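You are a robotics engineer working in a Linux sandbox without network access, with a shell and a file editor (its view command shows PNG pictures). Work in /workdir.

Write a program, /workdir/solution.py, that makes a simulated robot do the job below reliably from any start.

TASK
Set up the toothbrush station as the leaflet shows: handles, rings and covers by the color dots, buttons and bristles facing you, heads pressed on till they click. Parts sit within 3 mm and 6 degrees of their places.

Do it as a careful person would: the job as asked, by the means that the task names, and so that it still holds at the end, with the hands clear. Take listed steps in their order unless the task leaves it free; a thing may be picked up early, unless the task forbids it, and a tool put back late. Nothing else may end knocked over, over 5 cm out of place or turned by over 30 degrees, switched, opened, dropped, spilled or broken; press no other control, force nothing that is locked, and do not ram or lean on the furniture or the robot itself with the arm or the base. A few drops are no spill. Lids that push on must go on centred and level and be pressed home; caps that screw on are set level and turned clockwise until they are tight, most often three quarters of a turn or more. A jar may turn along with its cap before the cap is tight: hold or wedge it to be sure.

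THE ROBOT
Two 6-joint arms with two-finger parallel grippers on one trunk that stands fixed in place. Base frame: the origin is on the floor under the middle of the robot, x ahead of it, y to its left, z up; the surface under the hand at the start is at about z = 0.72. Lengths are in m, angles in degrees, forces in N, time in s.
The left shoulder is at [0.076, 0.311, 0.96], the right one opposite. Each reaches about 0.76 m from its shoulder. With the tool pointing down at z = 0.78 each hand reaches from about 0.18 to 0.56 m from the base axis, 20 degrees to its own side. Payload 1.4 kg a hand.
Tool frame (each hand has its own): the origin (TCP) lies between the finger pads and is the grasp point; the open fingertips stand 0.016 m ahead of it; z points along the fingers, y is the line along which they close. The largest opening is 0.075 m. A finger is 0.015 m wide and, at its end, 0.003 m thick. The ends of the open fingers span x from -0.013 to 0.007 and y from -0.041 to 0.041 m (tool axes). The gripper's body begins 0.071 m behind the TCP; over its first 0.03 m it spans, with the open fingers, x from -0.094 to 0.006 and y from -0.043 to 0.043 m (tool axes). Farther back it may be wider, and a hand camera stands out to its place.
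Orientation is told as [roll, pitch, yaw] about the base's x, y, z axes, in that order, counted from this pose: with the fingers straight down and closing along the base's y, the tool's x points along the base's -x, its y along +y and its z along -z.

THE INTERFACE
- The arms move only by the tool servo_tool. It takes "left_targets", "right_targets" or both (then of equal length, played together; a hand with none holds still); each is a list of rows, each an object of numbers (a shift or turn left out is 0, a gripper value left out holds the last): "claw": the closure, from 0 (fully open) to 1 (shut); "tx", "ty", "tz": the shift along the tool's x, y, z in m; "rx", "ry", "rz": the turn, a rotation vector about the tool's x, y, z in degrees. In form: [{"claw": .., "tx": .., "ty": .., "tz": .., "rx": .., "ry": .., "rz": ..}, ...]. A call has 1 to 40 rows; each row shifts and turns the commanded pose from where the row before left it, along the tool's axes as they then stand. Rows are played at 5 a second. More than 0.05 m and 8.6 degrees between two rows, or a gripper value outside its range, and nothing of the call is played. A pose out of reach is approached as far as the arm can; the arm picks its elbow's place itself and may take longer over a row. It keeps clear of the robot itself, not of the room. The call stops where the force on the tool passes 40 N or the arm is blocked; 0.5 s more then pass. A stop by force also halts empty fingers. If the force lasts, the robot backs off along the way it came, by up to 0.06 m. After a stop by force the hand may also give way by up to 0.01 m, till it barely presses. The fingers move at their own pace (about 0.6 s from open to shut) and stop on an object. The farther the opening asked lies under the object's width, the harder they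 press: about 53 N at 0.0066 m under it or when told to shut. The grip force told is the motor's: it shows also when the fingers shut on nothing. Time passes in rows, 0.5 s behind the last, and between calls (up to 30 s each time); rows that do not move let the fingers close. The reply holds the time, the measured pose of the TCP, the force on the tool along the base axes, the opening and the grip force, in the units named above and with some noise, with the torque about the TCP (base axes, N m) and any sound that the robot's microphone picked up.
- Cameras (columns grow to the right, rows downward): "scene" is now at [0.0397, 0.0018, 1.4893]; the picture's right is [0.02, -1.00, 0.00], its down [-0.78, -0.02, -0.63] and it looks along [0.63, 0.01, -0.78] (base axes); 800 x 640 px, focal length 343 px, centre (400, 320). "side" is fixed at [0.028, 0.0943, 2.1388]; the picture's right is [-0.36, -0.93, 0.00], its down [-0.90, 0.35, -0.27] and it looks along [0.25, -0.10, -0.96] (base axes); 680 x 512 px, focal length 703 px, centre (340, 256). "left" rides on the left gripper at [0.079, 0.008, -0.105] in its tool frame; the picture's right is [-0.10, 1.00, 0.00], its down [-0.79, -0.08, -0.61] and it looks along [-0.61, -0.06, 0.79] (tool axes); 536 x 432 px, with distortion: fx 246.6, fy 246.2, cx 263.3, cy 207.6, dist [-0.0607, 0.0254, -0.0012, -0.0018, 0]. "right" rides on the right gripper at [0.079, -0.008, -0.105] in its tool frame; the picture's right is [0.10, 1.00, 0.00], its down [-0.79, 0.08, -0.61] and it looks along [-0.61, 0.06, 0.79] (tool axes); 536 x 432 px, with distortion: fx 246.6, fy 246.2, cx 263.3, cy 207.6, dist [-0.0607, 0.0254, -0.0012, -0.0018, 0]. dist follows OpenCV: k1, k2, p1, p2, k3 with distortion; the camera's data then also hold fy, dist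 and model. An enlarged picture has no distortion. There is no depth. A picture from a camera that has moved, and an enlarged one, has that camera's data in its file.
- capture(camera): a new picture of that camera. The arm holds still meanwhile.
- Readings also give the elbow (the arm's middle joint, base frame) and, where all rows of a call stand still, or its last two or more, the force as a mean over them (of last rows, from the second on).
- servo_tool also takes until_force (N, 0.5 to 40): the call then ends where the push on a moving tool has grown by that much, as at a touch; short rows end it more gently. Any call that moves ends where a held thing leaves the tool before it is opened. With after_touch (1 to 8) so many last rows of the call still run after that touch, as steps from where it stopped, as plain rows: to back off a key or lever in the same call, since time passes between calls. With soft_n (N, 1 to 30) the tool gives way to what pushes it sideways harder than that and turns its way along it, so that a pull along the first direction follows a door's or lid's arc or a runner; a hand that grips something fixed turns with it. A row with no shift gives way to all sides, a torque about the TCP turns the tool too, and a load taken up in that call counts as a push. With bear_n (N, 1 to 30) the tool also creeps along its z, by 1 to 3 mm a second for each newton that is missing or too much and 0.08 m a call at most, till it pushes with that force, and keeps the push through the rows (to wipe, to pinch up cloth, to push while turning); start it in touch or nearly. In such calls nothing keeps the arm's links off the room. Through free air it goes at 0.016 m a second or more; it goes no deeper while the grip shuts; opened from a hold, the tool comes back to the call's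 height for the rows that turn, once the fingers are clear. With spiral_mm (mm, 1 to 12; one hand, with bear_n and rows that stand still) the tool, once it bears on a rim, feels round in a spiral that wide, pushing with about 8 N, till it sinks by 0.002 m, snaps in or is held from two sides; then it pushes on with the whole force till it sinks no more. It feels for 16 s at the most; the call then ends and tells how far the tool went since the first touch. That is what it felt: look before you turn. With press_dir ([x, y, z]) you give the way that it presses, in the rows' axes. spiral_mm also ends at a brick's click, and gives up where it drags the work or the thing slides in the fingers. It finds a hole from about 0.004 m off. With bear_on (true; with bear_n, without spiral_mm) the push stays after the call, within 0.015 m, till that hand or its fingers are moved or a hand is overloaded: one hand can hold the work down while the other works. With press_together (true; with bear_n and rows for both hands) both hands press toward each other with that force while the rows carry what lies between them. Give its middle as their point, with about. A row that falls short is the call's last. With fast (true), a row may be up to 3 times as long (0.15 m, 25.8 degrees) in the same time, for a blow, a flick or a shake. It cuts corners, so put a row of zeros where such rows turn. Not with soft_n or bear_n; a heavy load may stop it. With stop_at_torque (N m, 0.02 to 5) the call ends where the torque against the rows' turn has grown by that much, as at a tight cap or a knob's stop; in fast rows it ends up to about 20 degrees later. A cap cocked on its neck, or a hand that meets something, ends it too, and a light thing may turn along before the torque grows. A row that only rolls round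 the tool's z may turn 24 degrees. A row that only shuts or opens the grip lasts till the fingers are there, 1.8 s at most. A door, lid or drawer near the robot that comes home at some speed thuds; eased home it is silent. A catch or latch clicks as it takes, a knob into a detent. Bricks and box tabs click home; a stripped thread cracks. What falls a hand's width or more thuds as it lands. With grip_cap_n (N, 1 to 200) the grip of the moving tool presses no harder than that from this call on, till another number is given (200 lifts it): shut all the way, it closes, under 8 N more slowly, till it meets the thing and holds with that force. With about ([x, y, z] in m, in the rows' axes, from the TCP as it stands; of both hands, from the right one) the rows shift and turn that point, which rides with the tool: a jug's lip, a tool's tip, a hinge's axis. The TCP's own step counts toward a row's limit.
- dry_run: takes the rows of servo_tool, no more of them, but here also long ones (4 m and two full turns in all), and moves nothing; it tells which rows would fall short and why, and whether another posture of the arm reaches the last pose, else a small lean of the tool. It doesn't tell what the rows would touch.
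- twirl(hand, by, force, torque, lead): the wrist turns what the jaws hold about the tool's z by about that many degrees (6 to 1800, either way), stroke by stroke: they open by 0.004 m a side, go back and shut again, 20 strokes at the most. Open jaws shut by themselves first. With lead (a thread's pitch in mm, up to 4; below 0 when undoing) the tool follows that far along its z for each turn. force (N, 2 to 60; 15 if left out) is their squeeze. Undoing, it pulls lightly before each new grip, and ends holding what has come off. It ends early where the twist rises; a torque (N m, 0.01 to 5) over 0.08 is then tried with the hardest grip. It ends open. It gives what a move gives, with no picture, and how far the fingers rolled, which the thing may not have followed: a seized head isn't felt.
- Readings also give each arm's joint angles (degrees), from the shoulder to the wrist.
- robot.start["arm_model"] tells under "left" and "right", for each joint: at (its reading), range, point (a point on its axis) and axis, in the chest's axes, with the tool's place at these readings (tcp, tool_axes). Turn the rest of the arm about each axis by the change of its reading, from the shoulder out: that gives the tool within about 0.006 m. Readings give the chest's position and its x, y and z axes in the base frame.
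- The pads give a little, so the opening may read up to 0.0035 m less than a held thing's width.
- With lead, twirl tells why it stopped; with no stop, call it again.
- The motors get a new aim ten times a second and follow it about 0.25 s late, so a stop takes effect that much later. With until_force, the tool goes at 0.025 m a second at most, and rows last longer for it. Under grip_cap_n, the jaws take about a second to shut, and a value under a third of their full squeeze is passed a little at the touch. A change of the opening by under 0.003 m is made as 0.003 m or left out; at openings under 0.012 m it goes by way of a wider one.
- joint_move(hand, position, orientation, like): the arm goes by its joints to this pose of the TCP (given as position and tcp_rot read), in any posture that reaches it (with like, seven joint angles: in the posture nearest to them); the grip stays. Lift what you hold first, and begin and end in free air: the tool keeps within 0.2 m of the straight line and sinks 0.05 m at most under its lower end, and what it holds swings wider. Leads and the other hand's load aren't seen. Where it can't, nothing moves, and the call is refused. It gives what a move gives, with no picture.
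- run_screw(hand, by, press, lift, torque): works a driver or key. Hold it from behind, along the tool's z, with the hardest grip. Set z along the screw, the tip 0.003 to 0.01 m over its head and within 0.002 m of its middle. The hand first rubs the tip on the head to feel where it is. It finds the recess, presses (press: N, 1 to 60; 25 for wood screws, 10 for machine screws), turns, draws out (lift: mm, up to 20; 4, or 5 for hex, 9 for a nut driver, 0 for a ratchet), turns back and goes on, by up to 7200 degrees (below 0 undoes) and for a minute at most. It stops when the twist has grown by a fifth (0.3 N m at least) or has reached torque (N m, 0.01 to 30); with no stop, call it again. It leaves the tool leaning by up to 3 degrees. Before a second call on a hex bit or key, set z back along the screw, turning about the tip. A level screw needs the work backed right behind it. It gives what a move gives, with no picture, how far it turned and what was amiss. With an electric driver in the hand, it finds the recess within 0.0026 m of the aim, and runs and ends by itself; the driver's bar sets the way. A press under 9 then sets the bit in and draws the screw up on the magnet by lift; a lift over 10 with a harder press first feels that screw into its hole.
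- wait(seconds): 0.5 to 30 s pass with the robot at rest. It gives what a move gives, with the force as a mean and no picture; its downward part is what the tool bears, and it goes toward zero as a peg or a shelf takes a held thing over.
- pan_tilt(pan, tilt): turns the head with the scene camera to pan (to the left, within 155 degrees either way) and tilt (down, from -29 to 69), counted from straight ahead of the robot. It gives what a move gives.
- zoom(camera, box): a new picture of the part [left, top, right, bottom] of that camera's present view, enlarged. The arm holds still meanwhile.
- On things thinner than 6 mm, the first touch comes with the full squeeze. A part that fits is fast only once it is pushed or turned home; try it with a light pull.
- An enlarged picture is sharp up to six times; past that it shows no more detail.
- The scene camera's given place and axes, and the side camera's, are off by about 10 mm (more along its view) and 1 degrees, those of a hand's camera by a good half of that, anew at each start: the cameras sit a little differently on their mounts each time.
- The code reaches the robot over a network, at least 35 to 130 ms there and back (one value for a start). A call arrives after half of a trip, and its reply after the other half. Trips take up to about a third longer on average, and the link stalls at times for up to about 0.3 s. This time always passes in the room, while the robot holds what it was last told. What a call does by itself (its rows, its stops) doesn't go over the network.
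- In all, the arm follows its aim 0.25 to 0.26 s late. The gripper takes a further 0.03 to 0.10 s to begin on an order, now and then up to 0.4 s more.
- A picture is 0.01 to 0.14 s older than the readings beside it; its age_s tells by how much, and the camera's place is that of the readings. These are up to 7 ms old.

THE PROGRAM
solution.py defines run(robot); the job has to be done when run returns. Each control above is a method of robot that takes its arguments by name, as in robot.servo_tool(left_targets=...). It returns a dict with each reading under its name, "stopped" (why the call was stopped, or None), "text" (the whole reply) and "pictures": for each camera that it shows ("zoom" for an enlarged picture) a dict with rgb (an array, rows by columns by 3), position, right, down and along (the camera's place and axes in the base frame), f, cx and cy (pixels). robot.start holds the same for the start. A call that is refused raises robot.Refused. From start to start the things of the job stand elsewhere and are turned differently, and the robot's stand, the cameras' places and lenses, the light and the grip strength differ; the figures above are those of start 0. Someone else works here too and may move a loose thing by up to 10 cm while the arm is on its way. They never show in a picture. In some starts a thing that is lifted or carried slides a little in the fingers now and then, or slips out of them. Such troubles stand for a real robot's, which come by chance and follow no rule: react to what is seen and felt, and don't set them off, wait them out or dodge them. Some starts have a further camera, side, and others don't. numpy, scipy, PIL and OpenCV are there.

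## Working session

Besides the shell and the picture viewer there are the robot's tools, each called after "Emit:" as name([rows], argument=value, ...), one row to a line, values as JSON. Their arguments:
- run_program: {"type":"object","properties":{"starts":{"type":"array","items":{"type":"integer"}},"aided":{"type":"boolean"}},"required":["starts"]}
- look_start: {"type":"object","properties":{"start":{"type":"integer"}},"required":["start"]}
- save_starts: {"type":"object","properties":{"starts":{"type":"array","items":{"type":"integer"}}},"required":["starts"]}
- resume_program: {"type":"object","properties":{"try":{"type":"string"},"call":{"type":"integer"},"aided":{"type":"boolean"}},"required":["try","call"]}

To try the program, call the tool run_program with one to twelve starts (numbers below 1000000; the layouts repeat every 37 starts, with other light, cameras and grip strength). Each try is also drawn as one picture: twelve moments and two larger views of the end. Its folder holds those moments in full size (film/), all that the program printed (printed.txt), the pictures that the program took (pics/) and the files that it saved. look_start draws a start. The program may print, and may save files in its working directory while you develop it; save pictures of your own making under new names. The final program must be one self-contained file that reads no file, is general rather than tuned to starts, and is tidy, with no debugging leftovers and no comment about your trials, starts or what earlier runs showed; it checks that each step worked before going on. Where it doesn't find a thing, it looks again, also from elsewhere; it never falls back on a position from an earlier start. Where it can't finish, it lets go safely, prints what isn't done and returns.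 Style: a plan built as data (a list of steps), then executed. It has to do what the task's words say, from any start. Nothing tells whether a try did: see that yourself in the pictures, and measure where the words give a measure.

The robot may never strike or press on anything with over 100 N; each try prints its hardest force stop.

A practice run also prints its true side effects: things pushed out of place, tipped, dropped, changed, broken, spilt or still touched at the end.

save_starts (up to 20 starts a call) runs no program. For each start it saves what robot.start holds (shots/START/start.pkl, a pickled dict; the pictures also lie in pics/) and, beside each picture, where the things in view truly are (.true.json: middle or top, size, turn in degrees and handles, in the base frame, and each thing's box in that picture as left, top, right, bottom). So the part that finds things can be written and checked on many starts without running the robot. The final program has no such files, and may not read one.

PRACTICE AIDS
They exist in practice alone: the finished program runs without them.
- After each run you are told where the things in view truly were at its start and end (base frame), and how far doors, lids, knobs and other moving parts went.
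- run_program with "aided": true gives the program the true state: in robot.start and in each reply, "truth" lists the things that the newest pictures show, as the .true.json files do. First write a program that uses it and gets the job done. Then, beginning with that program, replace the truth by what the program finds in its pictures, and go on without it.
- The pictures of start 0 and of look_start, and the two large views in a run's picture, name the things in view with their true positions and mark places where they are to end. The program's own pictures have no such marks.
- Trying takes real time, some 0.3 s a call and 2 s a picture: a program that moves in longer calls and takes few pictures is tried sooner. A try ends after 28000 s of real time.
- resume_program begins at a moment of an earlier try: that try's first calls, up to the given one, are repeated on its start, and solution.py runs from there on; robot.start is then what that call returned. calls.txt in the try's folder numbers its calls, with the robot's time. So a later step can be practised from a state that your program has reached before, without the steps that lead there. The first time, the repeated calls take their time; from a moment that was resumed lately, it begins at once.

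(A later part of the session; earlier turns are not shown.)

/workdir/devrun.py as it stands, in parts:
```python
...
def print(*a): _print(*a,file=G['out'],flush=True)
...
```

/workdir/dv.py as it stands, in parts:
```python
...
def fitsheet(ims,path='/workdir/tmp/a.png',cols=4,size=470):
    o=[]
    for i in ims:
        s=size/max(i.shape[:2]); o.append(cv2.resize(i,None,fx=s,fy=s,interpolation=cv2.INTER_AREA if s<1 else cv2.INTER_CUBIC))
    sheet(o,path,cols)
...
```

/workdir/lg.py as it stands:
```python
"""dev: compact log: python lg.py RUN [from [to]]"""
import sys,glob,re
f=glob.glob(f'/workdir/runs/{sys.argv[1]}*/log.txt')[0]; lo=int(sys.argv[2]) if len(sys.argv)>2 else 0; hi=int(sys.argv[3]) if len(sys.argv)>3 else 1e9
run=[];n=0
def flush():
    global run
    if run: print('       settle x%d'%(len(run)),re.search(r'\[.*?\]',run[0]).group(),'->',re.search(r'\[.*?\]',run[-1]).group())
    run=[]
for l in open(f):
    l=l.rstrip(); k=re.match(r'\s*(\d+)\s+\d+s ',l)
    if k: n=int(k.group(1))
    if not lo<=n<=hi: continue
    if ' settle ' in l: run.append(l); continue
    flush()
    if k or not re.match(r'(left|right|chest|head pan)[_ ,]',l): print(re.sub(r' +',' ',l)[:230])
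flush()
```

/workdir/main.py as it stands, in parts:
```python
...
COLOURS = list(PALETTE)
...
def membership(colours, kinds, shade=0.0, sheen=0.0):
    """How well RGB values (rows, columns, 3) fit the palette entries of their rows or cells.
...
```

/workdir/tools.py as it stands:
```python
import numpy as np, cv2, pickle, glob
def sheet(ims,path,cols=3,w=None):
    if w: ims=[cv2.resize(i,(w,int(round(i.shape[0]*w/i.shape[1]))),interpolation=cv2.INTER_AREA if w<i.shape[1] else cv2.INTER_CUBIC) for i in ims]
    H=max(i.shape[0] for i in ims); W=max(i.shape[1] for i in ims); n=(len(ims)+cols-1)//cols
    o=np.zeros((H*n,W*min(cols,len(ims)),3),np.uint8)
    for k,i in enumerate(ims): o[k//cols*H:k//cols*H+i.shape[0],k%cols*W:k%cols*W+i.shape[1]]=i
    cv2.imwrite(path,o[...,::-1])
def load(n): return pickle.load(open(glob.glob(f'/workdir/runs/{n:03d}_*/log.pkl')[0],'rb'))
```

Emit:
run_program(starts=[1,2,3,4,5,6,7,10], aided=true)

```text
start 1: the program ran to its end; ended at 1527 s after 1140 calls; force stops 0; side effects: none; picture: runs/018_start1/film.png
truly, at the start (base frame, m): blue toothbrush handle middle [0.3, -0.294, 0.745], turned -90.0 degrees; blue name ring middle [0.479, 0.16, 0.743], turned -90.0 degrees; blue bristle cover middle [0.466, -0.371, 0.747], turned -143.0 degrees; green toothbrush handle middle [0.301, 0.321, 0.745], turned -90.0 degrees; green name ring middle [0.479, -0.252, 0.743], turned -90.0 degrees; green bristle cover middle [0.417, 0.275, 0.747], turned -90.0 degrees; pink toothbrush handle middle [0.301, 0.256, 0.745], turned -90.0 degrees; pink name ring middle [0.479, -0.2, 0.743], turned -90.0 degrees; pink bristle cover middle [0.434, 0.377, 0.747], turned 92.0 degrees; yellow toothbrush handle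 middle [0.3, -0.361, 0.745], turned -90.0 degrees; yellow name ring middle [0.479, 0.212, 0.743], turned -90.0 degrees; yellow bristle cover middle [0.417, -0.315, 0.747], turned -90.0 degrees; small toothpaste tube middle [0.362, 0.16, 0.781], turned -156.0 degrees; purple floss case middle [0.494, -0.168, 0.757], turned -176.0 degrees; red sand timer middle [0.237, -0.193, 0.767], turned 60.0 degrees; teal rinse cup middle [0.57, -0.282, 0.744], turned 90.0 degrees
truly, at the end (base frame, m): blue toothbrush handle middle [0.336, 0.073, 0.813], turned -89.0 degrees; blue name ring middle [0.336, 0.072, 0.865], turned -136.0 degrees; blue bristle cover middle [0.337, 0.073, 0.922], turned -53.0 degrees; green toothbrush handle middle [0.337, 0.011, 0.813], turned -86.0 degrees; green name ring middle [0.337, 0.011, 0.865], turned -14.0 degrees; green bristle cover middle [0.336, 0.011, 0.922], turned -148.0 degrees; pink toothbrush handle middle [0.337, -0.052, 0.813], turned -90.0 degrees; pink name ring middle [0.336, -0.052, 0.865], turned -106.0 degrees; pink bristle cover middle [0.337, -0.053, 0.923], turned -35.0 degrees; yellow toothbrush handle middle [0.336, -0.113, 0.813], turned -90.0 degrees; yellow name ring middle [0.337, -0.114, 0.865], turned -149.0 degrees; yellow bristle cover middle [0.337, -0.113, 0.923], turned -46.0 degrees; small toothpaste tube middle [0.27, 0.075, 0.789], turned 86.0 degrees; purple floss case middle [0.27, 0.009, 0.765], turned -90.0 degrees; red sand timer middle [0.271, -0.054, 0.775], turned 30.0 degrees; teal rinse cup middle [0.27, -0.113, 0.764], turned 150.0 degrees
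The station is set up.

start 2: the program ran to its end; ended at 1231 s after 914 calls; force stops 0; side effects: none; picture: runs/018_start2/film.png
truly, at the start (base frame, m): blue toothbrush handle middle [0.35, -0.294, 0.745], turned -90.0 degrees; blue name ring middle [0.529, 0.16, 0.743], turned -90.0 degrees; blue bristle cover middle [0.502, -0.388, 0.747], turned -169.0 degrees; green toothbrush handle middle [0.351, 0.321, 0.745], turned -90.0 degrees; green name ring middle [0.529, -0.252, 0.743], turned -90.0 degrees; green bristle cover middle [0.467, 0.275, 0.747], turned -90.0 degrees; pink toothbrush handle middle [0.351, 0.256, 0.745], turned -90.0 degrees; pink name ring middle [0.529, -0.2, 0.743], turned -90.0 degrees; pink bristle cover middle [0.537, 0.299, 0.747], turned 68.0 degrees; yellow toothbrush handle middle [0.35, -0.361, 0.745], turned -90.0 degrees; yellow name ring middle [0.529, 0.212, 0.743], turned -90.0 degrees; yellow bristle cover middle [0.467, -0.315, 0.747], turned -90.0 degrees; small toothpaste tube middle [0.279, 0.197, 0.781], turned -147.0 degrees; purple floss case middle [0.517, 0.003, 0.757], turned -102.0 degrees; red sand timer middle [0.377, -0.204, 0.767], turned 97.0 degrees; teal rinse cup middle [0.309, -0.202, 0.756], turned 95.0 degrees
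truly, at the end (base frame, m): blue toothbrush handle middle [0.387, 0.073, 0.813], turned -87.0 degrees; blue name ring middle [0.386, 0.073, 0.865], turned -117.0 degrees; blue bristle cover middle [0.387, 0.073, 0.923], turned -78.0 degrees; green toothbrush handle middle [0.387, 0.011, 0.813], turned -89.0 degrees; green name ring middle [0.387, 0.011, 0.865], turned -16.0 degrees; green bristle cover middle [0.386, 0.01, 0.923], turned -164.0 degrees; pink toothbrush handle middle [0.386, -0.051, 0.813], turned -90.0 degrees; pink name ring middle [0.386, -0.051, 0.865], turned -36.0 degrees; pink bristle cover middle [0.386, -0.051, 0.923], turned 25.0 degrees; yellow toothbrush handle middle [0.386, -0.113, 0.813], turned -92.0 degrees; yellow name ring middle [0.386, -0.113, 0.865], turned -165.0 degrees; yellow bristle cover middle [0.387, -0.113, 0.922], turned -45.0 degrees; small toothpaste tube middle [0.32, 0.075, 0.789], turned 94.0 degrees; purple floss case middle [0.321, 0.011, 0.765], turned -89.0 degrees; red sand timer middle [0.32, -0.054, 0.775], turned 68.0 degrees; teal rinse cup middle [0.321, -0.114, 0.764], turned 98.0 degrees
The station is set up.

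start 3: the program ran to its end; ended at 1094 s after 845 calls; force stops 0; side effects: none; picture: runs/018_start3/film.png
truly, at the start (base frame, m): blue toothbrush handle middle [0.35, -0.294, 0.745], turned -90.0 degrees; blue name ring middle [0.529, 0.16, 0.743], turned -90.0 degrees; blue bristle cover middle [0.545, -0.373, 0.747], turned 47.0 degrees; green toothbrush handle middle [0.351, 0.321, 0.745], turned -90.0 degrees; green name ring middle [0.529, -0.252, 0.743], turned -90.0 degrees; green bristle cover middle [0.467, 0.275, 0.747], turned -90.0 degrees; pink toothbrush handle middle [0.351, 0.256, 0.745], turned -90.0 degrees; pink name ring middle [0.529, -0.2, 0.743], turned -90.0 degrees; pink bristle cover middle [0.547, 0.291, 0.747], turned 144.0 degrees; yellow toothbrush handle middle [0.35, -0.361, 0.745], turned -90.0 degrees; yellow name ring middle [0.529, 0.212, 0.743], turned -90.0 degrees; yellow bristle cover middle [0.481, -0.339, 0.747], turned -168.0 degrees; small toothpaste tube middle [0.293, 0.181, 0.781], turned -54.0 degrees; purple floss case middle [0.494, -0.001, 0.757], turned -152.0 degrees; red sand timer middle [0.305, -0.239, 0.767], turned -94.0 degrees; teal rinse cup middle [0.362, -0.195, 0.756], turned 156.0 degrees
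truly, at the end (base frame, m): blue toothbrush handle middle [0.387, 0.073, 0.813], turned -88.0 degrees; blue name ring middle [0.386, 0.073, 0.865], turned -109.0 degrees; blue bristle cover middle [0.387, 0.074, 0.923], turned 136.0 degrees; green toothbrush handle middle [0.386, 0.011, 0.813], turned -90.0 degrees; green name ring middle [0.386, 0.011, 0.865], turned -16.0 degrees; green bristle cover middle [0.385, 0.011, 0.923], turned -153.0 degrees; pink toothbrush handle middle [0.387, -0.052, 0.813], turned -90.0 degrees; pink name ring middle [0.387, -0.052, 0.865], turned -14.0 degrees; pink bristle cover middle [0.387, -0.053, 0.923], turned 82.0 degrees; yellow toothbrush handle middle [0.386, -0.113, 0.813], turned -92.0 degrees; yellow name ring middle [0.387, -0.113, 0.865], turned -168.0 degrees; yellow bristle cover middle [0.386, -0.113, 0.923], turned -122.0 degrees; small toothpaste tube middle [0.32, 0.075, 0.789], turned -85.0 degrees; purple floss case middle [0.32, 0.009, 0.765], turned -90.0 degrees; red sand timer middle [0.32, -0.055, 0.775], turned -78.0 degrees; teal rinse cup middle [0.321, -0.114, 0.764], turned 142.0 degrees
The station is set up.

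start 4: the program ran to its end; ended at 1482 s after 1171 calls; force stops 0; side effects: none; picture: runs/018_start4/film.png
truly, at the start (base frame, m): blue toothbrush handle middle [0.4, -0.294, 0.745], turned -90.0 degrees; blue name ring middle [0.579, 0.16, 0.743], turned -90.0 degrees; blue bristle cover middle [0.549, -0.369, 0.747], turned 38.0 degrees; green toothbrush handle middle [0.4, 0.321, 0.745], turned -90.0 degrees; green name ring middle [0.579, -0.252, 0.743], turned -90.0 degrees; green bristle cover middle [0.52, 0.293, 0.747], turned 7.0 degrees; pink toothbrush handle middle [0.401, 0.256, 0.745], turned -90.0 degrees; pink name ring middle [0.579, -0.2, 0.743], turned -90.0 degrees; pink bristle cover middle [0.563, 0.4, 0.732], turned -180.0 degrees; yellow toothbrush handle middle [0.4, -0.36, 0.745], turned -90.0 degrees; yellow name ring middle [0.579, 0.212, 0.743], turned -90.0 degrees; yellow bristle cover middle [0.517, -0.315, 0.747], turned -90.0 degrees; small toothpaste tube middle [0.439, 0.175, 0.781], turned 165.0 degrees; purple floss case middle [0.453, -0.19, 0.757], turned 123.0 degrees; red sand timer middle [0.353, -0.238, 0.767], turned 148.0 degrees; teal rinse cup middle [0.522, -0.017, 0.756], turned 59.0 degrees
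truly, at the end (base frame, m): blue toothbrush handle middle [0.436, 0.073, 0.813], turned -86.0 degrees; blue name ring middle [0.436, 0.073, 0.865], turned -94.0 degrees; blue bristle cover middle [0.437, 0.074, 0.922], turned 120.0 degrees; green toothbrush handle middle [0.437, 0.011, 0.813], turned -89.0 degrees; green name ring middle [0.437, 0.011, 0.865], turned -27.0 degrees; green bristle cover middle [0.438, 0.011, 0.923], turned -67.0 degrees; pink toothbrush handle middle [0.437, -0.052, 0.813], turned -90.0 degrees; pink name ring middle [0.437, -0.052, 0.865], turned -72.0 degrees; pink bristle cover middle [0.437, -0.052, 0.922], turned 7.0 degrees; yellow toothbrush handle middle [0.437, -0.113, 0.813], turned -89.0 degrees; yellow name ring middle [0.437, -0.113, 0.865], turned -116.0 degrees; yellow bristle cover middle [0.437, -0.113, 0.923], turned -36.0 degrees; small toothpaste tube middle [0.371, 0.076, 0.789], turned -77.0 degrees; purple floss case middle [0.37, 0.009, 0.765], turned 90.0 degrees; red sand timer middle [0.371, -0.054, 0.775], turned -152.0 degrees; teal rinse cup middle [0.371, -0.113, 0.764], turned -14.0 degrees
The station is set up.

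start 5: the program ran to its end; ended at 1971 s after 1398 calls; force stops 0; side effects: none; picture: runs/018_start5/film.png
truly, at the start (base frame, m): blue toothbrush handle middle [0.35, -0.244, 0.745], turned -90.0 degrees; blue name ring middle [0.529, 0.21, 0.743], turned -90.0 degrees; blue bristle cover middle [0.553, -0.354, 0.747], turned 162.0 degrees; green toothbrush handle middle [0.351, 0.371, 0.745], turned -90.0 degrees; green name ring middle [0.529, -0.202, 0.743], turned -90.0 degrees; green bristle cover middle [0.467, 0.325, 0.747], turned -90.0 degrees; pink toothbrush handle middle [0.351, 0.306, 0.745], turned -90.0 degrees; pink name ring middle [0.529, -0.15, 0.743], turned -90.0 degrees; pink bristle cover middle [0.542, 0.456, 0.732], turned 1.0 degrees; yellow toothbrush handle middle [0.35, -0.31, 0.745], turned -90.0 degrees; yellow name ring middle [0.529, 0.262, 0.743], turned -90.0 degrees; yellow bristle cover middle [0.498, -0.268, 0.747], turned 159.0 degrees; small toothpaste tube middle [0.351, 0.254, 0.781], turned 38.0 degrees; purple floss case middle [0.448, 0.109, 0.757], turned 97.0 degrees; red sand timer middle [0.582, -0.066, 0.757], turned 109.0 degrees; teal rinse cup middle [0.526, 0.067, 0.756], turned -176.0 degrees
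truly, at the end (base frame, m): blue toothbrush handle middle [0.387, 0.122, 0.813], turned -78.0 degrees; blue name ring middle [0.387, 0.122, 0.865], turned -99.0 degrees; blue bristle cover middle [0.36, 0.008, 0.774], turned -41.0 degrees; green toothbrush handle middle [0.387, 0.061, 0.813], turned -90.0 degrees; green name ring middle [0.387, 0.061, 0.865], turned -48.0 degrees; green bristle cover middle [0.386, 0.061, 0.923], turned -160.0 degrees; pink toothbrush handle middle [0.386, -0.001, 0.813], turned -90.0 degrees; pink name ring middle [0.386, -0.001, 0.865], turned -53.0 degrees; pink bristle cover middle [0.386, -0.001, 0.923], turned -17.0 degrees; yellow toothbrush handle middle [0.386, -0.063, 0.813], turned -92.0 degrees; yellow name ring middle [0.386, -0.063, 0.865], turned -138.0 degrees; yellow bristle cover middle [0.386, -0.063, 0.923], turned -156.0 degrees; small toothpaste tube middle [0.238, 0.133, 0.737], turned -94.0 degrees; purple floss case middle [0.32, 0.061, 0.765], turned 90.0 degrees; red sand timer middle [0.32, -0.005, 0.775], turned -103.0 degrees; teal rinse cup middle [0.32, -0.064, 0.764], turned 150.0 degrees
Not in place: the tube, the blue cover.

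start 6: the program ran to its end; ended at 1121 s after 845 calls; force stops 0; side effects: none; picture: runs/018_start6/film.png
truly, at the start (base frame, m): blue toothbrush handle middle [0.4, -0.244, 0.745], turned -90.0 degrees; blue name ring middle [0.579, 0.21, 0.743], turned -90.0 degrees; blue bristle cover middle [0.597, -0.289, 0.747], turned -35.0 degrees; green toothbrush handle middle [0.401, 0.371, 0.745], turned -90.0 degrees; green name ring middle [0.579, -0.202, 0.743], turned -90.0 degrees; green bristle cover middle [0.517, 0.325, 0.747], turned -90.0 degrees; pink toothbrush handle middle [0.401, 0.306, 0.745], turned -90.0 degrees; pink name ring middle [0.579, -0.15, 0.743], turned -90.0 degrees; pink bristle cover middle [0.558, 0.345, 0.747], turned -73.0 degrees; yellow toothbrush handle middle [0.4, -0.311, 0.745], turned -90.0 degrees; yellow name ring middle [0.579, 0.262, 0.743], turned -90.0 degrees; yellow bristle cover middle [0.512, -0.248, 0.747], turned 8.0 degrees; small toothpaste tube middle [0.456, 0.237, 0.781], turned 168.0 degrees; purple floss case middle [0.576, 0.023, 0.757], turned -33.0 degrees; red sand timer middle [0.454, -0.176, 0.767], turned -14.0 degrees; teal rinse cup middle [0.595, -0.049, 0.756], turned -54.0 degrees
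truly, at the end (base frame, m): blue toothbrush handle middle [0.437, 0.123, 0.813], turned -90.0 degrees; blue name ring middle [0.437, 0.123, 0.865], turned -135.0 degrees; blue bristle cover middle [0.437, 0.123, 0.923], turned 26.0 degrees; green toothbrush handle middle [0.437, 0.061, 0.813], turned -90.0 degrees; green name ring middle [0.437, 0.061, 0.865], turned -76.0 degrees; green bristle cover middle [0.437, 0.061, 0.923], turned -151.0 degrees; pink toothbrush handle middle [0.436, -0.001, 0.813], turned -94.0 degrees; pink name ring middle [0.437, -0.001, 0.865], turned -49.0 degrees; pink bristle cover middle [0.435, -0.001, 0.923], turned -150.0 degrees; yellow toothbrush handle middle [0.437, -0.063, 0.813], turned -90.0 degrees; yellow name ring middle [0.437, -0.063, 0.865], turned -82.0 degrees; yellow bristle cover middle [0.438, -0.062, 0.923], turned 85.0 degrees; small toothpaste tube middle [0.371, 0.125, 0.789], turned -93.0 degrees; purple floss case middle [0.371, 0.06, 0.765], turned -90.0 degrees; red sand timer middle [0.371, -0.004, 0.775], turned -17.0 degrees; teal rinse cup middle [0.371, -0.063, 0.764], turned -84.0 degrees
The station is set up.

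start 7: the program ran to its end; ended at 1266 s after 967 calls; force stops 0; side effects: none; picture: runs/018_start7/film.png
truly, at the start (base frame, m): blue toothbrush handle middle [0.35, -0.344, 0.745], turned -90.0 degrees; blue name ring middle [0.529, 0.11, 0.743], turned -90.0 degrees; blue bristle cover middle [0.573, -0.45, 0.732], turned 85.0 degrees; green toothbrush handle middle [0.351, 0.271, 0.745], turned -90.0 degrees; green name ring middle [0.529, -0.302, 0.743], turned -90.0 degrees; green bristle cover middle [0.467, 0.225, 0.747], turned -90.0 degrees; pink toothbrush handle middle [0.351, 0.206, 0.745], turned -90.0 degrees; pink name ring middle [0.529, -0.25, 0.743], turned -90.0 degrees; pink bristle cover middle [0.518, 0.35, 0.735], turned -148.0 degrees; yellow toothbrush handle middle [0.35, -0.411, 0.745], turned -90.0 degrees; yellow name ring middle [0.529, 0.162, 0.743], turned -90.0 degrees; yellow bristle cover middle [0.467, -0.365, 0.747], turned -90.0 degrees; small toothpaste tube middle [0.335, 0.154, 0.781], turned -105.0 degrees; purple floss case middle [0.457, -0.045, 0.757], turned -123.0 degrees; red sand timer middle [0.287, -0.235, 0.767], turned 40.0 degrees; teal rinse cup middle [0.5, -0.142, 0.756], turned -96.0 degrees
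truly, at the end (base frame, m): blue toothbrush handle middle [0.387, 0.023, 0.813], turned -88.0 degrees; blue name ring middle [0.387, 0.023, 0.865], turned -106.0 degrees; blue bristle cover middle [0.387, 0.024, 0.923], turned 179.0 degrees; green toothbrush handle middle [0.387, -0.039, 0.813], turned -89.0 degrees; green name ring middle [0.386, -0.039, 0.865], turned -63.0 degrees; green bristle cover middle [0.387, -0.04, 0.922], turned -136.0 degrees; pink toothbrush handle middle [0.387, -0.101, 0.813], turned -89.0 degrees; pink name ring middle [0.387, -0.1, 0.865], turned -60.0 degrees; pink bristle cover middle [0.387, -0.101, 0.922], turned 77.0 degrees; yellow toothbrush handle middle [0.387, -0.163, 0.813], turned -93.0 degrees; yellow name ring middle [0.387, -0.163, 0.865], turned -127.0 degrees; yellow bristle cover middle [0.387, -0.163, 0.922], turned -46.0 degrees; small toothpaste tube middle [0.32, 0.025, 0.789], turned -97.0 degrees; purple floss case middle [0.321, -0.041, 0.765], turned -91.0 degrees; red sand timer middle [0.32, -0.104, 0.775], turned 56.0 degrees; teal rinse cup middle [0.321, -0.164, 0.764], turned -66.0 degrees
The station is set up.

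start 10: the program ran to its end; ended at 63 s after 43 calls; force stops 0; side effects: none; picture: runs/018_start10/film.png
truly, at the start (base frame, m): blue toothbrush handle middle [0.3, -0.344, 0.745], turned -90.0 degrees; blue name ring middle [0.479, 0.11, 0.743], turned -90.0 degrees; blue bristle cover middle [0.441, -0.445, 0.747], turned 171.0 degrees; green toothbrush handle middle [0.301, 0.271, 0.745], turned -90.0 degrees; green name ring middle [0.479, -0.302, 0.743], turned -90.0 degrees; green bristle cover middle [0.417, 0.225, 0.747], turned -90.0 degrees; pink toothbrush handle middle [0.301, 0.206, 0.745], turned -90.0 degrees; pink name ring middle [0.479, -0.25, 0.743], turned -90.0 degrees; pink bristle cover middle [0.457, 0.267, 0.747], turned -63.0 degrees; yellow toothbrush handle middle [0.3, -0.411, 0.745], turned -90.0 degrees; yellow name ring middle [0.479, 0.162, 0.743], turned -90.0 degrees; yellow bristle cover middle [0.413, -0.345, 0.747], turned 101.0 degrees; small toothpaste tube middle [0.47, 0.204, 0.781], turned -10.0 degrees; purple floss case middle [0.471, 0.005, 0.757], turned 22.0 degrees; red sand timer middle [0.348, -0.248, 0.767], turned 103.0 degrees; teal rinse cup middle [0.463, -0.07, 0.756], turned -135.0 degrees
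truly, at the end (base frame, m): blue toothbrush handle middle [0.3, -0.344, 0.745], turned -90.0 degrees; blue name ring middle [0.479, 0.11, 0.743], turned -90.0 degrees; blue bristle cover middle [0.441, -0.445, 0.747], turned 171.0 degrees; green toothbrush handle middle [0.301, 0.271, 0.745], turned -90.0 degrees; green name ring middle [0.479, -0.302, 0.743], turned -90.0 degrees; green bristle cover middle [0.417, 0.225, 0.747], turned -90.0 degrees; pink toothbrush handle middle [0.301, 0.206, 0.745], turned -90.0 degrees; pink name ring middle [0.479, -0.25, 0.743], turned -90.0 degrees; pink bristle cover middle [0.457, 0.267, 0.747], turned -63.0 degrees; yellow toothbrush handle middle [0.3, -0.411, 0.745], turned -90.0 degrees; yellow name ring middle [0.479, 0.162, 0.743], turned -90.0 degrees; yellow bristle cover middle [0.413, -0.345, 0.747], turned 101.0 degrees; small toothpaste tube middle [0.47, 0.204, 0.781], turned -10.0 degrees; purple floss case middle [0.471, 0.005, 0.757], turned 22.0 degrees; red sand timer middle [0.348, -0.248, 0.767], turned 103.0 degrees; teal rinse cup middle [0.463, -0.07, 0.756], turned -135.0 degrees
Nothing is done: the left camera doesn't show the station.
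```

```bash
cd /workdir && python sm.py 018; python lg.py 018_start10 | cut -c1-200 | tail -14
```

```text
== 018_start1
52 put green handle 17.2 upright [75 540 -42] 0
119 put yellow handle 17.2 upright [-75 -540 -42] 0
185 put pink handle 18 upright [-75 540 -42] 0
240 SURVEY green ring gone from [ 172. -232. -19.] UNSEEN
243 SURVEY green ring at [ 172. -232. -19.] tilt 0
256 put blue handle 17.6 upright [-75 -540 -42] 0
625 SURVEY pink cover gone from [127. 397. -14.] at [ 82. 372. -14.] tilt 0
626 TROUBLE the pink cover has moved
700 AGAIN pink cover after [2.6 0.4 0.8 7.8 -9.8 -75.2]
855 SURVEY floss UNSEEN
855 TROUBLE the floss has moved
862 SURVEY floss UNSEEN
903 AGAIN floss after [-0.9 0.4 4.1 0.0 -0.7 -178.8]
910 SURVEY floss at [-37. 30. 5.] tilt 2
910 TROUBLE the floss has moved
1000 AGAIN floss after [-1.9 8.4 13.8 2.3 11.3 178.6]
 FINAL ca:0 ha:1 ha:4 ha:0 ha:0
 cpu 140 mem 180
== 018_start10
 FINAL ca:112 ha:0/t90 ha:0/t90 ha:0/t90 ha:0/t90
 cpu 20 mem 171
== 018_start2
613 AGAIN pink cover after [1.2 -0.5 0.5 4.4 -4.9 -74.5]
808 TROUBLE the cup has moved
857 AGAIN cup after [1.3 -1.7 18.2 6.7 0.2 1.0]
 FINAL ca:1 ha:3 ha:1 ha:0 ha:-2
 cpu 108 mem 174
== 018_start3
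45 SURVEY floss at [138. 18. -5.] tilt 0
45 TROUBLE the floss has moved
61 put floss 15.5 upright [-75 -540 -42] 45
 FINAL ca:0 ha:2 ha:0 ha:0 ha:-2
 cpu 104 mem 174
== 018_start4
117 SURVEY yellow cover gone from [ 110. -295. -14.] UNSEEN
151 AGAIN yellow handle after [-0.2 -0.1 0.0 0.1 0.1 7.9]
267 AGAIN blue handle after [0.3 0.6 -0.0 0.0 -0.3 3.1]
314 TROUBLE the green ring isn't between the fingers
318 SURVEY green ring at [ 172. -232. -19.] tilt 0
437 TROUBLE the blue ring doesn't go in
493 TROUBLE the pink ring isn't between the fingers
497 SURVEY pink ring at [ 172. -180. -19.] tilt 0
1062 AGAIN tube after [ 0.2 -0.7 1.2 2.9 -0.3 -176.7]
1131 SURVEY timer at [ -54. -220. 5.] tilt 0
 FINAL ca:180 ha:4 ha:1 ha:0 ha:1
 cpu 121 mem 184
== 018_start5
51 put floss 15.4 upright [0 540 -42] 45
72 SURVEY timer UNSEEN
83 put timer 20 upright [-75 -540 -42] 15
273 TROUBLE the yellow ring doesn't show in the hand
789 SURVEY tube UNSEEN
789 TROUBLE there is no room to take the tube this way
796 SURVEY tube UNSEEN
1001 TROUBLE the tube doesn't go in
1061 TROUBLE the tube doesn't show in its place
1064 SURVEY tube UNSEEN
1066 SURVEY tube at [-115. 104. -28.] tilt 93
1070 TROUBLE the tube has moved
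1077 SURVEY tube UNSEEN
1080 TROUBLE the tube isn't between the fingers
1084 SURVEY tube at [-118. 104. -28.] tilt 87
1092 TROUBLE the tube isn't between the fingers
1096 SURVEY tube UNSEEN
1098 SURVEY tube at [-117. 104. -28.] tilt 88; timer gone from [ -77. -535. -7.] at [ -71. -530. -7.] tilt 0
1106 TROUBLE the tube isn't between the fingers
1109 SURVEY tube UNSEEN
1154 SURVEY tube at [-118. 104. -28.] tilt 87
1159 SURVEY timer UNSEEN
...
1390 review blue cover 1.6 [0.3 -2.4 -0.8 -2.2 -1.9 120.1]
 FINAL ca:180 bluecov/t90 ha:12 ha:0 ha:0 ha:-2 smalltub/t84
 cpu 217 mem 200
== 018_start6
15 SURVEY floss at [169. -7. -5.] tilt 0
666 AGAIN yellow cover after [1.2 0.5 0.1 -2.0 -5.7 30.4]
 FINAL ca:0 ha:0 ha:0 ha:-4 ha:0
 cpu 97 mem 172
== 018_start7
53 put floss 15.4 upright [-75 -540 -42] 30
644 SURVEY blue cover UNSEEN
657 put blue cover 35.4 lying [-75 -462 -42] 14.8
827 SURVEY tube at [-23. 225. 20.] tilt 0
911 SURVEY timer UNSEEN
 FINAL ca:-1 ha:2 ha:1 ha:1 ha:-3
 cpu 113 mem 174
 5 7s travel right 28 40.0
 13 13s base [319.3 -70.2 757.2 0.0 0.0 0.3] parts tube [163, 274, 20]; cup [156, 0, -7]; floss [165, 74, -5]; timer [41, -178, 5]; blue cover [134, -375, -14]; green cover [110, 295, -14]; pink cover
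 13 13s travel left 28 40.0
 20 41s camera left [-0.8 0.5 -4.0 -0.6 -0.0 -0.5] [0.87, 0.97, 0.97, 0.94]
 21 41s look st 0.27/1258 mat 0.26/480 | tool [-58.4 -93.3 17.7 -0.8 1.2 2.3]
 21 41s travel left 28 40.0
 28 48s camera left [-0.9 0.6 -4.2 -0.7 0.0 -0.4] [0.91, 0.97, 0.91, 0.94]
 29 48s look st 0.50/1249 mat 0.39/240 | tool [-2.3 -60.3 11.9 -1.5 -0.2 3.0]
 29 48s travel left 28 40.0
 36 56s camera left [-0.8 0.4 -4.0 -0.7 -0.0 -0.5] [0.89, 0.96, 0.96, 0.9]
 37 56s look st 0.07/1238 mat 0.05/543 | tool [-41.6 -90.3 17.1 -1.6 -1.2 -1.3]
 37 56s travel left 28 40.0
FINAL purple case z757 y112 t0; blue cover z747 y261 t0; green cover z747 y0 t0; pink cover z747 y27 t0; yellow cover z747 y191 t0; teal cup z756 y-45 t0; blue handle z745 y0 t90; green handle z745 y0
cpu 20 mem 171
```

```bash
cd /workdir && python - <<'EOF'
from dv import *
fitsheet([cv2.imread(f'runs/018_start10/raw/{n:04d}.jpg')[...,::-1] for n in (21,29,37)],cols=3,size=500)
EOF
grep -h "look st.*mat" runs/018_start[1-7]/log.txt | awk '{print $1,$5,$7,$9,$10,$11,$12,$13,$14,$15,$16}' | awk 'NR%3==1' | head -16
```

```text
21 1.00/1355 0.63/504 tool [5.6 10.2 7.5 -1.5 2.9 4.8] 
34 1.00/1431 0.73/599 tool [5.7 15.5 1.3 -0.5 -3.8 2.6] 
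21 1.00/1379 0.64/500 tool [8.1 -2.4 11.6 -0.8 -0.4 0.2] 
34 1.00/1379 0.58/470 tool [10.7 -1.2 10.5 0.2 1.5 4.4] 
20 1.00/1440 0.55/631 tool [8.6 -6.9 -14.2 -0.2 -2.5 -2.2] 
33 1.00/1400 0.69/600 tool [3.9 2.0 -14.7 3.6 0.5 -5.9] 
20 0.93/1453 0.66/562 tool [-2.6 7.2 -5.7 -2.3 -1.7 -0.3] 
33 1.00/1433 0.63/522 tool [-3.5 -4.1 -1.1 1.0 3.5 2.1] 
21 1.00/1378 0.38/523 tool [7.8 28.4 -6.2 -0.2 3.4 0.4] 
34 1.00/1468 0.70/555 tool [-15.8 25.1 -1.8 0.7 -2.9 0.3] 
23 1.00/1374 0.61/514 tool [10.3 -11.9 -4.8 -0.8 -1.6 0.3] 
36 1.00/1332 0.64/536 tool [17.2 -6.2 -1.7 1.2 2.4 -0.2] 
21 1.00/1368 0.67/420 tool [-7.3 3.1 20.0 -3.2 0.2 1.0] 
34 1.00/1364 0.67/453 tool [2.4 -12.4 16.6 0.6 0.9 1.1] 
```

View /workdir/tmp/a.png

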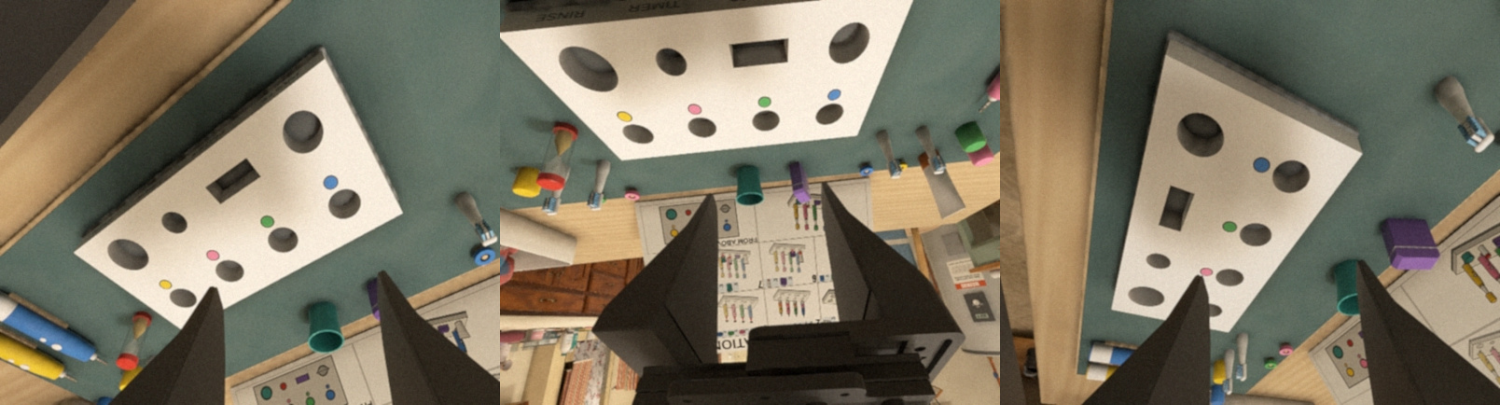

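```bash
cd /workdir && ls runs/018_start10/pics | head -30 | tr '\n' ' '; python - <<'EOF'
from dv import *
ims=[]
for n in (21,37):
    im=cv2.imread(f'runs/018_start10/raw/{n:04d}.jpg')[...,::-1].astype(np.float32)
    print(im.shape,[ (p,im[p[1],p[0]],cv2.cvtColor(im[p[1]:p[1]+1,p[0]:p[0]+1],cv2.COLOR_RGB2HSV).ravel()) for p in ((int(im.shape[1]*.5),int(im.shape[0]*.52)),(int(im.shape[1]*.8),int(im.shape[0]*.2)))])
    for k in ('white','mat','hole'): ims.append(np.dstack([membership(im,COLOURS.index(k))*255]*3).astype(np.uint8))
fitsheet(ims,cols=3,size=400)
EOF
```

```text
000_left.json 000_left.png 000_right.json 000_right.png 000_scene.json 000_scene.png 000_side.json 000_side.png 001_left.json 001_left.png 002_right.json 002_right.png 011_scene.json 011_scene.png 012_zoom.json 012_zoom.png 013_zoom.json 013_zoom.png 014_zoom.json 014_zoom.png 015_zoom.json 015_zoom.png 020_zoom.json 020_zoom.png 023_zoom.json 023_zoom.png 024_zoom.json 024_zoom.png 029_zoom.json 029_zoom.png (434, 536, 3) [((268, 225), array([217., 200., 174.], dtype=float32), array([ 36.28,   0.2 , 217.  ], dtype=float32)), ((428, 86), array([ 91., 105.,  92.], dtype=float32), array([124.29,   0.13, 105.  ], dtype=float32))]
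(434, 536, 3) [((268, 225), array([196., 179., 153.], dtype=float32), array([ 36.28,   0.22, 196.  ], dtype=float32)), ((428, 86), array([ 90., 103.,  93.], dtype=float32), array([133.85,   0.13, 103.  ], dtype=float32))]
```

View /workdir/tmp/a.png

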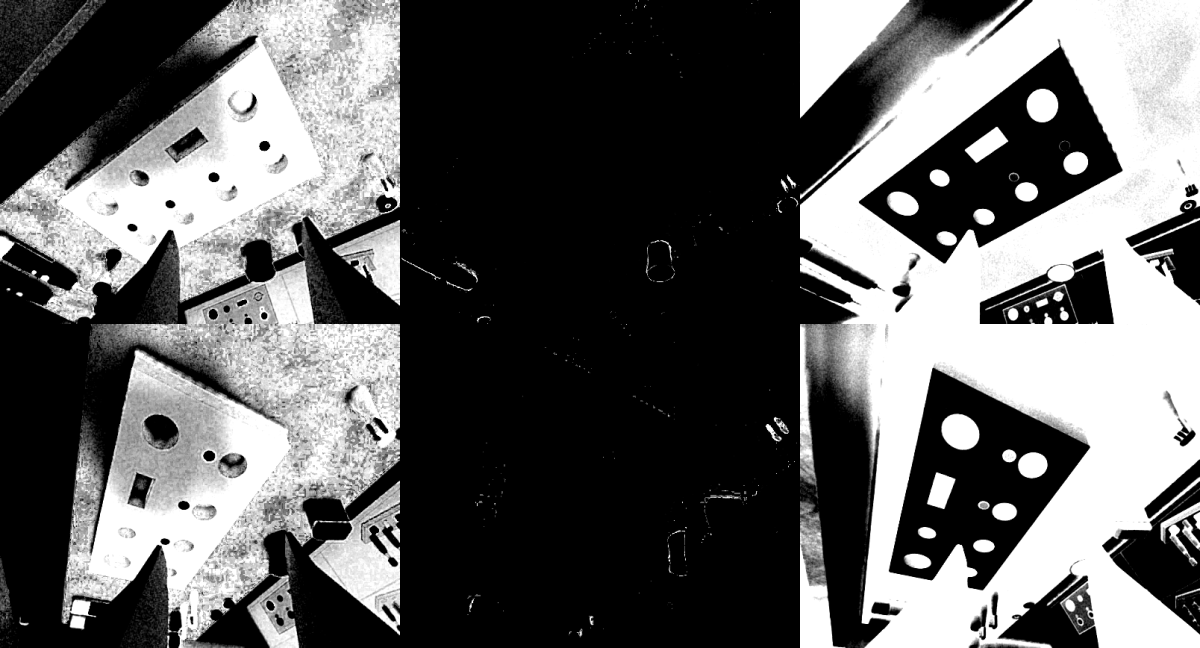

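```bash
cd /workdir && python lg.py 018_start5 780 1062 | grep -v "travel\|saved" | awk '/GRASP|put|TROUBLE|SURVEY|placed|gripped|lined|lowered|seated|EVENT|truth/ || /tube/' | grep -v "cover\|floss [0-9]" | cut -c1-175 | head -64
```

```text
 782 1057s placed floss [-0.2 0.4 -0.2 -0.5 -0.5 -0.1]
 truth purple floss case [0.32, 0.061, 0.765] 90.0 0
 784 1057s GRASP tube left cost 8.3 pitch 60 side -90 z 48 open 42 cpu 97
 788 1067s look tube 0.66/263 | tool [0.2 -2.0 -0.9 0.2 0.2 -0.2] tube [0.4 0.1 0.1 -0.0 0.7 -1.6]
 788 1067s look tube 0.71/262 | tool [0.4 -1.6 -0.7 -0.0 0.5 -0.5] tube [0.6 1.6 0.1 -0.6 0.9 -3.7]
 789 1067s SURVEY tube UNSEEN
 789 1067s TROUBLE there is no room to take the tube this way
 791 1067s GRASP tube left cost 9.6 pitch 65 side -90 z 56 open 42 cpu 99
 795 1073s look tube 0.67/237 | tool [-0.1 0.1 -0.1 -0.0 -0.0 0.1] tube [-0.4 -0.3 -0.2 0.0 0.1 -0.0]
 795 1073s look tube 0.66/234 | tool [0.0 0.3 0.0 -0.1 0.1 0.0] tube [-0.1 -0.1 -0.3 -0.1 0.1 -0.9]
 796 1073s SURVEY tube UNSEEN
 800 1086s look tube 0.62/278 | tool [0.0 -0.1 -0.3 0.0 -0.0 0.1] tube [0.2 -0.4 -0.1 0.0 0.1 -0.0]
 800 1086s look tube 0.68/280 | tool [-0.5 -0.1 -0.2 -0.0 -0.3 -0.3] tube [-0.0 -1.7 0.0 0.7 -0.1 -1.1]
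 808 1097s gripped tube 19.7 11.0
 810 1101s look tube 0.44/273 | tool [0.0 0.0 0.0 0.0 0.0 0.0] tube [1.6 -1.7 1.7 -0.8 -1.9 -2.6]
 810 1101s look tube 0.55/272 | tool [0.0 0.0 0.0 0.0 0.0 0.0] tube [2.9 -1.7 0.4 4.9 -4.1 0.3]
 810 1101s put tube 6.9 home [-36.0 95.0 -22.0] 0.0
 814 1112s look st 0.96/1013 tube 0.49/402 | tool [0.6 1.9 -2.6 0.4 0.2 -0.1] tube [1.6 1.3 -2.3 -4.4 -0.9 0.1]
 814 1112s look st 0.96/1023 tube 0.61/398 | tool [0.6 1.6 -2.9 0.5 0.2 -0.1] tube [2.7 1.2 -2.3 -4.1 -2.8 -7.1]
 826 1132s look st 0.93/894 tube 0.67/273 | tool [-0.6 -0.3 -0.3 0.0 -0.1 -0.1] tube [0.0 -0.1 0.0 -0.3 -0.0 -0.1]
 826 1132s look st 0.93/895 tube 0.72/272 | tool [-0.5 -0.6 -0.2 -0.3 -0.1 -0.1] tube [-0.0 -1.0 0.3 -1.6 0.1 -1.1]
 834 1140s look st 0.93/886 tube 0.67/280 | tool [0.1 0.1 -0.2 -0.0 -0.1 -0.1] tube [-0.0 0.2 -0.0 0.1 0.0 0.0]
 834 1140s look st 0.94/883 tube 0.67/277 | tool [0.2 -0.1 -0.0 -0.3 -0.1 -0.1] tube [-0.1 -0.5 0.2 -1.0 0.2 -0.5]
 842 1147s look st 0.93/895 tube 0.67/279 | tool [-0.4 -0.0 0.0 -0.0 -0.0 0.0] tube [-0.0 0.2 -0.0 0.1 0.0 -0.0]
 842 1147s look st 0.94/895 tube 0.69/280 | tool [-0.4 -0.3 0.2 -0.2 -0.0 0.0] tube [-0.1 -0.6 0.2 -0.7 0.2 -0.3]
 850 1155s look st 0.93/901 tube 0.66/275 | tool [0.1 -0.0 -0.0 -0.0 -0.0 -0.0] tube [-0.1 0.1 0.0 0.0 0.1 -0.0]
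 850 1155s look st 0.93/902 tube 0.73/275 | tool [0.2 -0.2 -0.2 -0.1 -0.0 -0.0] tube [-0.1 -1.0 0.3 -1.0 0.2 -0.3]
 858 1163s look st 0.94/892 tube 0.66/273 | tool [0.0 0.0 -0.1 -0.0 0.0 0.1] tube [-0.1 0.3 -0.0 0.1 0.1 -0.0]
 858 1163s look st 0.93/885 tube 0.69/274 | tool [0.1 -0.1 -0.0 -0.1 0.0 0.1] tube [-0.1 -0.8 0.2 -0.6 0.2 -0.2]
 858 1163s lined up tube [-17.3 2.7 1.0 -0.2 2.5 -5.5]
 863 1168s look st 0.96/895 tube 0.67/300 | tool [-0.4 0.8 -0.3 -0.1 -0.1 0.2] tube [-0.1 0.6 0.2 0.5 0.2 -0.2]
 863 1168s look st 0.96/898 tube 0.64/301 | tool [-0.3 0.8 -0.6 -0.2 -0.1 0.2] tube [-0.2 0.2 0.3 0.4 0.3 -0.2]
 863 1168s lowered tube [-18.0 1.1 0.9 -0.3 2.9 -6.1]
 872 1181s look st 0.92/906 tube 0.64/264 | tool [0.3 -0.4 -0.2 -0.0 -0.0 -0.1] tube [0.0 -0.0 -0.0 -0.1 -0.0 0.1]
 872 1181s look st 0.92/908 tube 0.74/266 | tool [0.3 -0.6 -0.6 -0.4 -0.0 -0.2] tube [-0.1 -0.8 0.1 -0.6 0.1 0.0]
 880 1188s look st 0.94/882 tube 0.69/272 | tool [-0.1 -0.0 0.1 0.0 -0.0 0.0] tube [-0.0 -0.2 0.0 -0.2 0.1 -0.1]
 888 1196s look st 0.93/883 tube 0.71/275 | tool [-0.1 -0.2 0.1 0.1 0.0 -0.0] tube [-0.0 0.1 -0.0 0.1 0.0 0.0]
 896 1203s look st 0.93/890 tube 0.69/276 | tool [-0.2 0.1 -0.0 0.0 -0.1 0.1] tube [-0.0 0.0 0.0 0.0 0.0 -0.0]
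 904 1211s look st 0.92/891 tube 0.67/279 | tool [0.1 0.4 -0.1 -0.1 0.0 0.1] tube [-0.0 0.1 -0.1 0.0 0.0 0.0]
 904 1211s look st 0.93/890 tube 0.68/277 | tool [0.1 0.2 -0.4 -0.2 0.0 0.1] tube [-0.0 -0.3 0.0 -0.2 0.1 -0.0]
 904 1211s lined up tube [-17.2 2.4 0.8 -0.2 1.6 -4.5]
 909 1216s look st 0.95/894 tube 0.67/305 | tool [-0.4 0.4 -0.1 -0.0 -0.1 0.1] tube [-0.0 -0.0 0.0 -0.0 0.1 -0.1]
 909 1216s look st 0.96/896 tube 0.65/303 | tool [-0.3 0.4 -0.3 -0.1 -0.0 0.1] tube [-0.0 -0.3 0.0 0.4 0.1 0.0]
 909 1216s lowered tube [-17.6 2.1 0.7 -0.3 1.3 -4.9]
 918 1228s look st 0.91/893 tube 0.67/269 | tool [0.1 -0.7 0.4 0.1 0.0 -0.1] tube [-0.0 -0.2 -0.1 -0.2 -0.0 0.1]
 918 1228s look st 0.92/889 tube 0.72/270 | tool [0.2 -0.9 0.2 -0.2 -0.0 -0.1] tube [-0.1 -0.6 0.1 -0.3 0.1 0.1]
 926 1236s look st 0.92/887 tube 0.69/275 | tool [0.0 0.7 -0.7 -0.2 -0.1 -0.1] tube [-0.1 0.4 -0.0 0.3 0.1 0.1]
 934 1244s look st 0.93/889 tube 0.65/270 | tool [0.1 -0.2 0.2 0.0 0.1 0.0] tube [0.0 -0.2 -0.0 -0.2 -0.1 0.0]
 934 1244s look st 0.93/888 tube 0.72/269 | tool [0.2 -0.3 0.0 -0.1 0.1 0.0] tube [0.0 -0.6 0.2 -0.5 -0.0 0.0]
 942 1251s look st 0.92/892 tube 0.66/277 | tool [0.1 0.5 -0.5 -0.1 -0.1 -0.0] tube [-0.0 0.2 0.0 -0.0 0.0 0.0]
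 942 1251s look st 0.92/895 tube 0.70/274 | tool [0.1 0.4 -0.8 -0.2 -0.1 -0.1] tube [-0.1 -0.3 0.1 -0.3 0.1 0.0]
 950 1259s look st 0.94/904 tube 0.66/273 | tool [-0.6 -0.6 0.7 0.2 0.1 0.1] tube [-0.0 -0.2 -0.1 -0.1 -0.0 0.0]
 950 1259s look st 0.94/901 tube 0.70/273 | tool [-0.5 -0.9 0.5 0.0 0.1 0.0] tube [-0.1 -0.7 0.0 -0.3 0.2 -0.2]
 950 1259s lined up tube [-17.9 2.5 2.4 -0.2 2.8 -4.1]
 955 1264s look st 0.95/881 tube 0.66/305 | tool [-0.7 0.2 0.0 0.0 -0.1 0.2] tube [-0.1 0.4 -0.1 0.7 0.2 0.2]
 955 1264s look st 0.95/889 tube 0.65/306 | tool [-0.7 0.1 -0.3 -0.1 -0.1 0.1] tube [-0.1 -0.1 0.0 0.7 0.2 0.2]
 955 1264s lowered tube [-20.0 0.6 0.9 -0.2 3.1 -4.5]
 964 1276s look st 0.93/891 tube 0.65/271 | tool [0.4 -0.6 0.1 0.1 0.0 -0.0] tube [0.0 -0.1 0.0 -0.2 -0.0 0.1]
 964 1276s look st 0.92/889 tube 0.72/270 | tool [0.5 -0.8 -0.2 -0.1 0.0 -0.1] tube [-0.0 -0.8 0.2 -0.5 0.1 0.2]
 972 1283s look st 0.92/883 tube 0.65/274 | tool [0.1 0.5 -0.4 -0.1 -0.1 0.0] tube [-0.0 0.1 -0.0 -0.0 0.0 -0.0]
 972 1283s look st 0.93/884 tube 0.69/273 | tool [0.2 0.4 -0.7 -0.3 -0.1 -0.0] tube [-0.1 -0.3 0.1 -0.2 0.1 -0.2]
 980 1291s look st 0.93/880 tube 0.65/275 | tool [-0.1 -0.2 0.2 0.0 0.1 0.0] tube [-0.0 0.3 -0.1 0.3 0.0 0.0]
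 980 1291s look st 0.92/882 tube 0.67/275 | tool [0.0 -0.5 0.0 -0.1 0.1 0.0] tube [-0.1 -0.5 0.1 -0.1 0.1 -0.2]
 988 1299s look st 0.92/888 tube 0.69/274 | tool [-0.1 -0.5 0.1 0.1 -0.0 -0.0] tube [-0.0 0.2 -0.1 0.3 0.0 0.1]
```

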